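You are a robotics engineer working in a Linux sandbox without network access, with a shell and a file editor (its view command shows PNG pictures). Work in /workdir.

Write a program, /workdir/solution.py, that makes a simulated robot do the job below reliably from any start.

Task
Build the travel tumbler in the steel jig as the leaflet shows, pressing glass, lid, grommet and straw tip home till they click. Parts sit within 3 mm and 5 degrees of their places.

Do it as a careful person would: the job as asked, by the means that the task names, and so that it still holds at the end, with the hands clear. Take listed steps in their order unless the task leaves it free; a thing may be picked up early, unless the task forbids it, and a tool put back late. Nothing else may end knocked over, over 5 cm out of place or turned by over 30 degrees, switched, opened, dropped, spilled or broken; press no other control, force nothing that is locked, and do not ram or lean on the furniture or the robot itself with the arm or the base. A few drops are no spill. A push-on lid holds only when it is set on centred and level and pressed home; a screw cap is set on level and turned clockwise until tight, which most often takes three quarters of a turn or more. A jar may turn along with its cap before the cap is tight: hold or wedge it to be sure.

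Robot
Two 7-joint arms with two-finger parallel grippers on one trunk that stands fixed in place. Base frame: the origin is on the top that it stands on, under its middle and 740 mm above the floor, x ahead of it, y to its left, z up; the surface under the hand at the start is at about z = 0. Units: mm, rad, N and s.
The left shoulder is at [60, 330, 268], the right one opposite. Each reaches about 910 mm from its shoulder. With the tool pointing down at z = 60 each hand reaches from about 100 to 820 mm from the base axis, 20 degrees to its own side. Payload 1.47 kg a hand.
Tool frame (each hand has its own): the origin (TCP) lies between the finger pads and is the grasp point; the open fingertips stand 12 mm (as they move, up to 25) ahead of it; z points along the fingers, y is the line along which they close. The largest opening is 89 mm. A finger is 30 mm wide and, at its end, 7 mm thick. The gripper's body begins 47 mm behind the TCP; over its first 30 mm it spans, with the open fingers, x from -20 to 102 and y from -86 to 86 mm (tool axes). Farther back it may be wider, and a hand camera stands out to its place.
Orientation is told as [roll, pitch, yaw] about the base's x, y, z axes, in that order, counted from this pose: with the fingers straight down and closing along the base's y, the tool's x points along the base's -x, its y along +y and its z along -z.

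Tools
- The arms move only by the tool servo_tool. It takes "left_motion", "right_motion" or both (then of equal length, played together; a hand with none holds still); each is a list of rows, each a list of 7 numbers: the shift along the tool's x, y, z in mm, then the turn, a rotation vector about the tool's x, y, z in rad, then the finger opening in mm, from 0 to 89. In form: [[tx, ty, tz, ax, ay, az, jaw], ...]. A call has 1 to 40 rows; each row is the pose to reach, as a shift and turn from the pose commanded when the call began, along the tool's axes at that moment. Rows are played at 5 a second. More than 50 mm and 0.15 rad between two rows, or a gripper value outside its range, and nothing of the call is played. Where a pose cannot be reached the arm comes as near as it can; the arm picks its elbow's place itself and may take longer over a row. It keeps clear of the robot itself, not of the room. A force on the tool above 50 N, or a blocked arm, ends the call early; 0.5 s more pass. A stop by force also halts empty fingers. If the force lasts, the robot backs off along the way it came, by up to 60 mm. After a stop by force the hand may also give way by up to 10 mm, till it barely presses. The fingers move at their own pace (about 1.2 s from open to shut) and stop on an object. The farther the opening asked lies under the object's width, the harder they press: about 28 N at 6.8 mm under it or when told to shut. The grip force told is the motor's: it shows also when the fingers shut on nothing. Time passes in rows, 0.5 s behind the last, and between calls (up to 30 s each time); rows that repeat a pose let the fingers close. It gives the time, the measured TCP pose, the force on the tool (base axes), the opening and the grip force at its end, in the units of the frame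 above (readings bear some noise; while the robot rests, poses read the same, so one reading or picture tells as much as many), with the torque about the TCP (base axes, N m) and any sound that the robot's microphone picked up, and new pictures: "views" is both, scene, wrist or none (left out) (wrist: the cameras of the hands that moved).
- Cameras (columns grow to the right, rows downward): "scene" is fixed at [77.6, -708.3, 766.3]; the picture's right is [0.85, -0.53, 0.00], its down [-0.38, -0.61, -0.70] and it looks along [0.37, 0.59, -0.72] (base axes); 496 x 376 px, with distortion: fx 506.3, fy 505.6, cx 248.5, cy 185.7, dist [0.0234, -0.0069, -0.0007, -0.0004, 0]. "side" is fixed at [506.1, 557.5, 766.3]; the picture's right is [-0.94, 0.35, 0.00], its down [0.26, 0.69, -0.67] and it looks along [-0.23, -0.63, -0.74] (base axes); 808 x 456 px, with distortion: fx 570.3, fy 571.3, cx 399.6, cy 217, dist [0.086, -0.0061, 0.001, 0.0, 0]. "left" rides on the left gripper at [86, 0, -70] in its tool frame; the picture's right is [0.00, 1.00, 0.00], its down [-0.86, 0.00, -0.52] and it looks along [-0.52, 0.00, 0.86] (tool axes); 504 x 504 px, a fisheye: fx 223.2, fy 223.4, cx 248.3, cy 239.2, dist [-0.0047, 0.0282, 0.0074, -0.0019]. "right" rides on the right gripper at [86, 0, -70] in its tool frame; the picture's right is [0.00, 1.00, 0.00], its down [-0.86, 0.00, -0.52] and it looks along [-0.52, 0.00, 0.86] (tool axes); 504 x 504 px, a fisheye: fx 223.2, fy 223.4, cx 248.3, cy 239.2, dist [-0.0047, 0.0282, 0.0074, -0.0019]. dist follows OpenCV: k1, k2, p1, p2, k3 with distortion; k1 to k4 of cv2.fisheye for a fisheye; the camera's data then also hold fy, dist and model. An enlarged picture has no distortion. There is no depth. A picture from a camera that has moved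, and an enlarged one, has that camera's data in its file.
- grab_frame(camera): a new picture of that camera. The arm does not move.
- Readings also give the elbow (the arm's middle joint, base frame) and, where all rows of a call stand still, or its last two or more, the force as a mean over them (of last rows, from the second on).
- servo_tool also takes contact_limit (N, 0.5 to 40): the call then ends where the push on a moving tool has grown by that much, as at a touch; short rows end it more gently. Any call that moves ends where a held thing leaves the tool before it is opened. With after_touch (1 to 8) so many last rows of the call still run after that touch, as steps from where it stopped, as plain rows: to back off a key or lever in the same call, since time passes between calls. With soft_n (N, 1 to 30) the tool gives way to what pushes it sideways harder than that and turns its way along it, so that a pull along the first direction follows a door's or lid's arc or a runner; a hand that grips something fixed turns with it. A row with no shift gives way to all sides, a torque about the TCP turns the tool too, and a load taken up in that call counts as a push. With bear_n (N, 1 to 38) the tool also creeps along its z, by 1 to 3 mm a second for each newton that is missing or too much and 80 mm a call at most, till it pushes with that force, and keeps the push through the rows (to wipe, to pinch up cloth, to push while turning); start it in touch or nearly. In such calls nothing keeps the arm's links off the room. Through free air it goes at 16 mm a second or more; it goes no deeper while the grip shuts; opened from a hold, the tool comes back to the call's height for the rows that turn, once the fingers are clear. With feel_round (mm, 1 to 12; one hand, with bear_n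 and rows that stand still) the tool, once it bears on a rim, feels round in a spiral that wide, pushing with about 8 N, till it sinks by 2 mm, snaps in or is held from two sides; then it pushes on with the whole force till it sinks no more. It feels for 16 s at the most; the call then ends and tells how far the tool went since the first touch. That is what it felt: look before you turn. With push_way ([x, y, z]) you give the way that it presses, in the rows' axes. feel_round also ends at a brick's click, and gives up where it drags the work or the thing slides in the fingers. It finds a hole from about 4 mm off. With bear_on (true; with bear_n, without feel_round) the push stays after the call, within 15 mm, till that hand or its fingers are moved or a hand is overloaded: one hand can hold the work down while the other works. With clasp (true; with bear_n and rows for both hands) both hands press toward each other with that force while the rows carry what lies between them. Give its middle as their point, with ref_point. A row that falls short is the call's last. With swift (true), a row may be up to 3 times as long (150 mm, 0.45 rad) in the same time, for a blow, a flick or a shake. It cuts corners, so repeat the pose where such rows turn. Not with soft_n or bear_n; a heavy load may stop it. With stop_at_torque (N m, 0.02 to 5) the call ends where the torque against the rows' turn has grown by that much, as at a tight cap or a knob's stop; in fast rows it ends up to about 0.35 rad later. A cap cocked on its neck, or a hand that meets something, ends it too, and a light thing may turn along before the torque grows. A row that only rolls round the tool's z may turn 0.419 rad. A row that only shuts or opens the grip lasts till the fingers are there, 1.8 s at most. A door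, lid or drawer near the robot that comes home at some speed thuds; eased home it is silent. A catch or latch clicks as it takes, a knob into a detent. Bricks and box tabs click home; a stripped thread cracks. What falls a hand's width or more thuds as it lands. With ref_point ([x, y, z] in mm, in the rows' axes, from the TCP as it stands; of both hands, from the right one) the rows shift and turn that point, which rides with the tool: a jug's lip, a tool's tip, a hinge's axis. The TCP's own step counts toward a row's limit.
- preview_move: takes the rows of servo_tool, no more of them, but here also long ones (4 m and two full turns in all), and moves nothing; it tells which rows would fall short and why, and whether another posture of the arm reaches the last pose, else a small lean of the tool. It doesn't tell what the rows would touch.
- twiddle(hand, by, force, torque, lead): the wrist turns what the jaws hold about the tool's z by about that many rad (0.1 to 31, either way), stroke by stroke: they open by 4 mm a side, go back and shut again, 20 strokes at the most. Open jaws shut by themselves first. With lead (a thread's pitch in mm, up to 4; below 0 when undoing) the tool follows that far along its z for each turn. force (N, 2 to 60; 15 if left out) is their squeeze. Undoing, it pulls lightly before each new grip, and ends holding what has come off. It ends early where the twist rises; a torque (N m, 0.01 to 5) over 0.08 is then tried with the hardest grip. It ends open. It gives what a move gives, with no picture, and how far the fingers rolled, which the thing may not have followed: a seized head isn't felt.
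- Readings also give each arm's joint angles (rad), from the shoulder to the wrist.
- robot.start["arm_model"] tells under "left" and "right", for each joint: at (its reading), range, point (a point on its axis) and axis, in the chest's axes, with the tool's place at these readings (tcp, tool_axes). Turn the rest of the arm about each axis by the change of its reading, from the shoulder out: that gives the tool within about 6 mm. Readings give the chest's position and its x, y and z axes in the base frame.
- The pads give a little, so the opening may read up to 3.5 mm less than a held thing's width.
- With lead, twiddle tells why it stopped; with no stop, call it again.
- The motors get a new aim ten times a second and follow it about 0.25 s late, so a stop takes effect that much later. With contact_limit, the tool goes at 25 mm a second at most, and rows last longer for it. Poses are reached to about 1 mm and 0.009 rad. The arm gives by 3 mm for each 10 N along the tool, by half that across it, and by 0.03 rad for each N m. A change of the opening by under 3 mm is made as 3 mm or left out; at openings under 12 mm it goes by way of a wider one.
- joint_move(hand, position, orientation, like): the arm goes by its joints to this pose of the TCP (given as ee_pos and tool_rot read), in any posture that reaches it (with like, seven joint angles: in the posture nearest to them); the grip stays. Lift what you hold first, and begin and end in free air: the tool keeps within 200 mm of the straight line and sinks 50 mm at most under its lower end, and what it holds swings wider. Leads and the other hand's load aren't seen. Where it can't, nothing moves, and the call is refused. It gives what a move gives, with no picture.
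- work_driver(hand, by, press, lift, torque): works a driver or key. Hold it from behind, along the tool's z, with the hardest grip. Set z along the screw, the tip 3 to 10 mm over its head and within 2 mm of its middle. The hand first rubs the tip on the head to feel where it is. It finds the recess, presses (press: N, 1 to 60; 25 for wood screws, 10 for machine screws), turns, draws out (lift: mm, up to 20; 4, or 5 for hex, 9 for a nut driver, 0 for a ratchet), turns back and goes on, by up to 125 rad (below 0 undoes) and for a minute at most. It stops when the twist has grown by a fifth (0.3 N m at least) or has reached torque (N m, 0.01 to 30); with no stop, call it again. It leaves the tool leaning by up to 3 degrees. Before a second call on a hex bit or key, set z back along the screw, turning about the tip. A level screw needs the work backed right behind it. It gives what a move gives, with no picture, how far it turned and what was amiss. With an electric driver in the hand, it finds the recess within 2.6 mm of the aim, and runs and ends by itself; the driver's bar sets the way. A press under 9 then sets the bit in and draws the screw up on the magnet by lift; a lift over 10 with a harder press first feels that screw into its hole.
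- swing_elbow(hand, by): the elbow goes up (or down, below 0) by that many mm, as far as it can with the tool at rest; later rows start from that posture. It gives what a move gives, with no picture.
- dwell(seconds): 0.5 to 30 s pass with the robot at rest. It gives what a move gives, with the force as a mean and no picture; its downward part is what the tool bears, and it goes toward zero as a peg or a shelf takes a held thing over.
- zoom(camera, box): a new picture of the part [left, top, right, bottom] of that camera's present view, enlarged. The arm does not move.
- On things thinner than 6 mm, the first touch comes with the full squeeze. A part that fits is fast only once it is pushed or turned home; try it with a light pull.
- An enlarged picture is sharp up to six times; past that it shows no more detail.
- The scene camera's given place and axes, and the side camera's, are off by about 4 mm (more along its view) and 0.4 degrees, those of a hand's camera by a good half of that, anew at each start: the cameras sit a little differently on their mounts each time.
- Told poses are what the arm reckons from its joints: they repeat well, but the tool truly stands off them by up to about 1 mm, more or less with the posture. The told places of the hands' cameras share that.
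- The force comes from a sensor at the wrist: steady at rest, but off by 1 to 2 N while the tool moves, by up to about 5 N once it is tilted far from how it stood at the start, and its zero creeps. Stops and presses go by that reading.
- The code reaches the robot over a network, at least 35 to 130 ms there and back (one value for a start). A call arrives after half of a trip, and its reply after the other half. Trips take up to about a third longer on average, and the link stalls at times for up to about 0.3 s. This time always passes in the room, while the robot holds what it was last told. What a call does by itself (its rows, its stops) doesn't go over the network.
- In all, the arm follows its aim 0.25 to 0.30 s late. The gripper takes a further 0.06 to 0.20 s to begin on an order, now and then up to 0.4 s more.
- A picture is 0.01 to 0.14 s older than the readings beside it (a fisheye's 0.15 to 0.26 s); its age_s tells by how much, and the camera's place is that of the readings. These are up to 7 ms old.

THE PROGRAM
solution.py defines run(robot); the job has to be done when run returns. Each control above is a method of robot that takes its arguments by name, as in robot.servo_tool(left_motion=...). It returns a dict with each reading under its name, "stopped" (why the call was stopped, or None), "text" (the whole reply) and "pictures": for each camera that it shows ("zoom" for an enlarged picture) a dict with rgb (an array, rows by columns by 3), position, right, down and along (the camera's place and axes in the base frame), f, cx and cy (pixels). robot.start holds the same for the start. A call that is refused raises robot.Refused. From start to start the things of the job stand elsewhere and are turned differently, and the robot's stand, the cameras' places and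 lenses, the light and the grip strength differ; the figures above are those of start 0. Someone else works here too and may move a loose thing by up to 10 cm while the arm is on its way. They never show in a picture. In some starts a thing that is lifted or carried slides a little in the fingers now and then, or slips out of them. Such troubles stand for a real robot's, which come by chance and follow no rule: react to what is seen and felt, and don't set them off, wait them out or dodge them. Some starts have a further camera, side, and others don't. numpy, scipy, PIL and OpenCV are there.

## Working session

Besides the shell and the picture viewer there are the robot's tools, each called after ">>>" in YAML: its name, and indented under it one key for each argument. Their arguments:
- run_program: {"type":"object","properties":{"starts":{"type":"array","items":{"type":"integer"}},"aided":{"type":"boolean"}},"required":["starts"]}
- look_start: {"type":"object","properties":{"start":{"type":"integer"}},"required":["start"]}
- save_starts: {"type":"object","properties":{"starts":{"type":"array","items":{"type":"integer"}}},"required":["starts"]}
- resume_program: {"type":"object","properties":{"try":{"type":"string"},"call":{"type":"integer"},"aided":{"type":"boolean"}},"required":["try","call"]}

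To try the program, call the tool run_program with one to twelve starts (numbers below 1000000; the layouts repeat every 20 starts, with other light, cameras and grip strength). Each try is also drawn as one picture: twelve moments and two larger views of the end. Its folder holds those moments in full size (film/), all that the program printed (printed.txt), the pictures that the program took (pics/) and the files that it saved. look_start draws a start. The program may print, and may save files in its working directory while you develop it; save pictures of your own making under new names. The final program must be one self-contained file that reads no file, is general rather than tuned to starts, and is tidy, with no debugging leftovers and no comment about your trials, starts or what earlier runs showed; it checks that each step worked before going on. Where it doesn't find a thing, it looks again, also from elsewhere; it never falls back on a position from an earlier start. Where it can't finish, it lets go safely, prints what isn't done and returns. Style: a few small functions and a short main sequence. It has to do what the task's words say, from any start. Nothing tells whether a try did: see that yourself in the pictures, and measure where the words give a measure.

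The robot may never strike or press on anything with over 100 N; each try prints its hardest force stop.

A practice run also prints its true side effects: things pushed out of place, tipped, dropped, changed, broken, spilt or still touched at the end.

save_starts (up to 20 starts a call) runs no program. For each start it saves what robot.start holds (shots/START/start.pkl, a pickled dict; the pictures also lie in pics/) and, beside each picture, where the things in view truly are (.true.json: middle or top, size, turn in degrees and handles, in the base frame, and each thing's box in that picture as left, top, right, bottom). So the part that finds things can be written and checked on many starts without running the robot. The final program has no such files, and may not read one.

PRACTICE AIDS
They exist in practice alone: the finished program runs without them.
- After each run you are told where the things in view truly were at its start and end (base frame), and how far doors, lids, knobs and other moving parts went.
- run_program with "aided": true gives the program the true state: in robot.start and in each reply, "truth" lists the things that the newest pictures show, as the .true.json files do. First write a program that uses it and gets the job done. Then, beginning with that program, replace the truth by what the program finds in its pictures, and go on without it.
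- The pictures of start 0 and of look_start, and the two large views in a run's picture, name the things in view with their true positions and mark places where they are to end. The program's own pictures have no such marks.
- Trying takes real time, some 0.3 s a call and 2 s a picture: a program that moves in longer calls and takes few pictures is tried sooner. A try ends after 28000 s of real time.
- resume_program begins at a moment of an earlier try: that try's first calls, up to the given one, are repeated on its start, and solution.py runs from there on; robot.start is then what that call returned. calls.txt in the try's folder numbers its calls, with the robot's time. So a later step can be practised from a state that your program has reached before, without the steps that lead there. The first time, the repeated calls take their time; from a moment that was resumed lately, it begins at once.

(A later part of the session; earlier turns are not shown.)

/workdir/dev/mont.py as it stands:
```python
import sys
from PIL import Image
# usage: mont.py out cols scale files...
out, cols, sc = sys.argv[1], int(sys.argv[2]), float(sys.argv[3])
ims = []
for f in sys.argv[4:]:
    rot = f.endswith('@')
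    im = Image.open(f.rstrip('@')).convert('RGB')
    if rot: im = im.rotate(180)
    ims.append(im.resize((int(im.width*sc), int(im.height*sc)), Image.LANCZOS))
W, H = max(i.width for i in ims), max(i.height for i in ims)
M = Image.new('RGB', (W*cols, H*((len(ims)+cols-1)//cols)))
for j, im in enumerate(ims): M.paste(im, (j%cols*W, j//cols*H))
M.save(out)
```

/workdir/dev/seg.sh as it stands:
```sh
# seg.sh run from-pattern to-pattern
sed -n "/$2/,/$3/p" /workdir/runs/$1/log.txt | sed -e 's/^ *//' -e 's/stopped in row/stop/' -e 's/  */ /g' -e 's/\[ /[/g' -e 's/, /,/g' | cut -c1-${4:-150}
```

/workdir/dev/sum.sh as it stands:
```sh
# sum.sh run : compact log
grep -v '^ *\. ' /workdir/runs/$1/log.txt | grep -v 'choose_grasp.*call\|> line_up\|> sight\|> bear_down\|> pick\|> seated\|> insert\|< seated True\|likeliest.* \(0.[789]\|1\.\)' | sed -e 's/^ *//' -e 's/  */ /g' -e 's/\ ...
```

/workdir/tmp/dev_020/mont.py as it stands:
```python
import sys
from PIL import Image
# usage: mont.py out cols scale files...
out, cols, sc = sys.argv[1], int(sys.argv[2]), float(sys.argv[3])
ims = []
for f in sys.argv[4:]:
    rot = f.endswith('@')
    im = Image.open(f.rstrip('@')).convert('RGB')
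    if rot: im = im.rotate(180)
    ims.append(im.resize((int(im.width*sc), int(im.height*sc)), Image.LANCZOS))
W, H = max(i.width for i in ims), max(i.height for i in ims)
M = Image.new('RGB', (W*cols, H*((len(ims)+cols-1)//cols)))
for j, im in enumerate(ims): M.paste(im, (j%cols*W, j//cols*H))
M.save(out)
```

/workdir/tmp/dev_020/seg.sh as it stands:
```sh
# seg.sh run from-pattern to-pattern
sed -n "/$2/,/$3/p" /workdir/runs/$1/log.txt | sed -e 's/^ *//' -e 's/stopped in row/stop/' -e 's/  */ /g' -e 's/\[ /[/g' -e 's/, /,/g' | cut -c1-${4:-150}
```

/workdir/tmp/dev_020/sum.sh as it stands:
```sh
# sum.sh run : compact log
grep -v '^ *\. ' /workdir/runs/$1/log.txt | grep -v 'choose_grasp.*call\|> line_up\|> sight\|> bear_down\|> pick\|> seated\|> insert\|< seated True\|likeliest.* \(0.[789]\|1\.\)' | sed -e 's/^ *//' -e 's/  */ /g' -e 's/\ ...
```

```bash
cd /workdir && for r in 020_start0 020_start8; do sh dev/seg.sh $r 'install left glass' 'settle' 110 | grep '^\. \|bear' | sed -n '9,40p'; echo; done
```

```text
. l 8 t163 [341.1,-21.9,196.6] [-0.1 0.3 89.9] F [-0.2,-0.3,-0.8] gap 48.4 27.8 
. l 4 t164 [341.5,-21.1,183.3] [-0.1 0.3 89.9] F [0.0,-0.4,-0.5] gap 48.4 27.5 
. l 2 t166 [343.7,-46.6,170.1] [0.3 0.1 89.8] F [-0.2,-0.3,-0.9] gap 48.4 27.5 
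. l 2 t167 [343.8,-46.6,164.5] [0.3 0. 89.9] F [-0.2,-0.6,-0.8] gap 48.4 27.6 
. l 15 t169 [344.3,-46.4,154.9] [0.4 0. 89.9] F [-0.5,-0.7,-0.7] gap 48.4 27.3 stop 6 (left hand)
> bear_down left 7 call 85
. l 2 t170 [343.4,-45.7,154.2] [0.3 0. 89.9] F [-0.3,-0.4,-0.9] gap 48.4 27.7 
. l 2 t171 [343.5,-47.2,152.1] [0.3 0. 89.9] F [-0.3,-0.3,-1.0] gap 48.4 27.5 
. l 2 t172 [342.9,-46.5,150.2] [0.3 0. 89.9] F [0.1,-0.4,-0.6] gap 48.4 27.0 
. l 2 t173 [343.5,-45.9,148.3] [0.4 0.1 89.9] F [-0.1,-0.4,-0.8] gap 48.4 27.7 
. l 2 t174 [344.0,-47.0,146.8] [0.3 0. 89.9] F [-0.2,-0.3,-0.7] gap 48.4 27.5 
. l 2 t175 [343.5,-47.0,144.9] [0.3 0. 89.9] F [0.2,-0.6,-0.6] gap 48.4 27.1 
. l 2 t176 [343.8,-46.2,143.2] [0.3 0. 89.9] F [0.1,-0.5,-0.7] gap 48.4 27.7 
. l 2 t177 [343.7,-46.4,140.9] [0.3 0. 89.9] F [-0.5,-0.2,-0.8] gap 48.4 27.3 
. l 2 t178 [343.6,-46.2,139.4] [0.3 0. 89.9] F [-0.2,-0.2,-0.7] gap 48.4 28.2 
. l 2 t179 [343.9,-46.6,138.1] [0.4 0. 89.9] F [-0.2,0.1,0.4] gap 48.4 27.6 
> bear_down left 23.46 call 95
. l 2 t180 [344.1,-47.0,137.9] [0.4 -0.1 89.8] F [-0.6,0.7,4.5] gap 48.4 27.4 
. l 2 t181 [343.9,-47.2,137.7] [0.3 0. 89.8] F [-0.5,0.6,6.4] gap 48.4 27.6 
. l 2 t182 [343.8,-47.0,137.6] [0.2 0.1 89.9] F [-0.7,0.1,9.3] gap 48.4 27.0 
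. l 2 t183 [344.0,-47.4,137.4] [0.2 0.2 89.8] F [-1.1,0.5,13.2] gap 48.4 27.3 
. l 2 t184 [344.2,-47.3,137.3] [0.1 0.4 89.8] F [-1.0,0.1,14.3] gap 48.4 27.1 
. l 2 t185 [344.1,-47.1,137.0] [-0.3 0.6 89.9] F [-0.2,-0.2,17.4] gap 48.4 27.5 
. l 2 t186 [343.9,-47.1,135.8] [-0.3 0.6 89.8] F [-0.5,0.0,18.5] gap 48.4 27.7 heard: snap
. l 2 t187 [343.6,-46.9,136.1] [0. 0.2 89.9] F [1.0,-0.9,0.9] gap 48.4 27.6 
. l 3 t188 [342.9,-46.3,136.0] [0.7 0.3 89.9] F [-0.1,-0.6,0.3] gap 64.8 0.0 
. l 6 t190 [343.0,-46.7,195.1] [0.7 0.3 89.9] F [-0.4,-0.1,-0.2] gap 64.8 0.0 

. l 10 t172 [310.0,-92.6,197.7] [0.3 0.3 90.1] F [0.2,-0.1,-0.8] gap 48.0 27.3 
. l 4 t173 [309.1,-91.9,185.1] [0.3 0.3 90.1] F [0.2,-0.1,-0.9] gap 48.0 26.8 
. l 2 t175 [310.1,-120.0,171.9] [0.5 0.1 90.2] F [0.2,-0.1,-0.7] gap 48.0 27.5 
. l 2 t176 [311.0,-119.9,166.3] [0.5 0.1 90.2] F [0.2,-0.1,-0.7] gap 48.0 27.3 
. l 16 t178 [310.5,-120.1,157.1] [0.5 0. 90.2] F [0.4,0.5,0.4] gap 48.0 27.2 stop 7 (left hand)
> bear_down left 7 call 85
. l 2 t180 [310.6,-120.0,157.0] [0.5 0. 90.2] F [0.2,1.0,2.6] gap 48.0 27.7 
. l 2 t181 [310.2,-119.7,156.8] [0.4 0.1 90.2] F [0.3,1.6,6.1] gap 48.0 27.2 
> bear_down left 23.12 call 87
. l 2 t182 [310.9,-119.4,156.5] [0.5 0.1 90.1] F [-0.9,1.8,8.0] gap 48.0 27.2 
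. l 2 t183 [310.6,-119.5,156.4] [0.4 0. 90.2] F [-0.6,3.4,11.4] gap 48.0 27.9 
. l 2 t184 [310.4,-118.8,156.1] [0.3 0.2 90.2] F [0.2,2.8,12.1] gap 48.0 27.2 
. l 2 t185 [310.2,-118.7,155.8] [0.2 0. 90.3] F [-0.3,4.9,16.8] gap 48.0 27.2 
. l 2 t186 [309.1,-116.9,144.7] [0.5 0.1 90.2] F [0.1,-0.2,-1.0] gap 48.0 27.4 
. l 2 t187 [309.8,-117.7,142.9] [0.4 -0.1 90.2] F [0.4,0.8,-0.6] gap 48.0 27.2 
. l 2 t188 [309.9,-117.7,141.3] [0.7 -0.1 90.2] F [-0.2,2.1,0.6] gap 48.0 27.7 
. l 2 t190 [310.3,-118.1,138.6] [0.7 -0.2 90.2] F [0.5,2.3,-0.8] gap 48.0 27.5 
. l 2 t191 [310.3,-118.8,138.5] [0.7 -0.2 90.2] F [0.0,3.4,1.2] gap 47.5 27.3 
. l 2 t192 [310.2,-118.6,138.4] [0.6 -0.1 90.2] F [-0.2,3.6,3.2] gap 47.5 27.1 
. l 2 t193 [310.3,-118.7,138.3] [0.7 -0.1 90.2] F [-0.8,4.6,6.8] gap 47.5 27.1 
. l 2 t194 [310.2,-118.4,138.1] [0.6 0.1 90.2] F [-0.9,4.2,9.9] gap 47.5 27.9 
. l 2 t195 [310.2,-118.5,138.0] [0.5 0.2 90.2] F [-1.1,4.5,11.8] gap 47.5 27.3 
. l 2 t196 [310.1,-118.7,137.9] [0.4 0.4 90.2] F [-0.7,3.8,14.5] gap 47.5 27.1 
. l 2 t197 [309.9,-118.9,137.7] [0.2 0.6 90.2] F [-0.4,3.8,17.2] gap 47.5 27.7 
. l 2 t198 [310.0,-118.3,136.9] [0.3 0.8 90.2] F [-0.8,4.3,18.6] gap 47.5 27.8 heard: snap
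. l 2 t200 [310.1,-120.1,137.7] [0.5 -0.1 90.3] F [0.6,1.9,-0.2] gap 47.5 27.3 
. l 3 t201 [310.0,-120.3,137.5] [0.6 0.3 90.2] F [0.3,0.2,0.4] gap 64.5 0.1 
. l 6 t203 [309.5,-120.7,196.9] [0.6 0.3 90.2] F [0.1,-0.2,0.4] gap 64.5 0.0 
```

```bash
cd /workdir && sh dev/sum.sh 020_start8 200 | sed -n '/install left boot/,/install left cork/p'; cd runs/020_start8; python ../../dev/mont.py /workdir/tmp/m.png 3 0.8 $(ls fit*_boot.jpg | tail -2) $(ls fit*_glass.jpg | sed -n 2p)
```

```text
> install left boot call 51
< choose_grasp (1.83,0,0)
fit boot m0.88 mid [271.6 128.7 18.9] moved [1.6 -0.3 -0.1] tilt [0. 0.] ERR [-0.4 -1.3 -0.1] T 0 80.0 #56
fit boot m0.85 mid [309.8 -86.7 60.1] moved [-0.7 0. 0.2] tilt [-0.2 0.3] ERR [-1.2 -0.7 0.1] T 0 65.0 #63
fit jig m0.90 mid [309.2 -114.9 10.9] moved [-1.1 -1.5 -0.1] tilt [-0. -0.] ERR [-0.8 -0.9 -0.1] T 0 -161.0 #63
< sight 1.84
> settle left boot call 69
fit boot m0.91 mid [309.2 -115.7 26.] moved [-0. -0.8 0.] tilt [0.1 -0.] ERR [-0.8 -1.7 0.] T 0 65.0 #70
fit boot m0.90 mid [309.2 -115.7 26.1] moved [-0.1 -0.3 -1.1] tilt [0.1 0.] ERR [-0.8 -1.7 0.1] T 0 65.0 #70
> install left glass call 70
< choose_grasp (1.57,0,0)
fit glass m0.90 mid [396.2 202.5 69.9] moved [2.2 -1.5 -0.1] tilt [-0. -0.2] ERR [-0.8 -1.5 -0.1] T 0 80.0 #74
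fit glass m0.86 mid [308.2 -91.6 128.9] moved [-0.6 0.3 0.2] tilt [-0.2 0.1] ERR [-0.8 -0.6 -0.1] T 0 80.0 #82
fit boot m0.52 mid [309.2 -119.6 26.8] moved [0. -3.9 0.7] tilt [0.1 -0.] ERR [-0.8 -5.6 0.8] T 0 65.0 #82
< sight 3.98
> settle left glass call 106
fit glass m0.68 mid [308.7 -115.9 81.9] moved [-0.5 3.7 0.9] tilt [0.1 -1.4] ERR [-1.3 -0.9 0.9] T 0 80.0 #107
fit glass m0.65 mid [308.8 -116.1 82.6] moved [-0.2 3.4 1.1] tilt [0. -2.] ERR [-1.2 -1.1 1.6] T 0 80.0 #107
> install left cork band call 107
```

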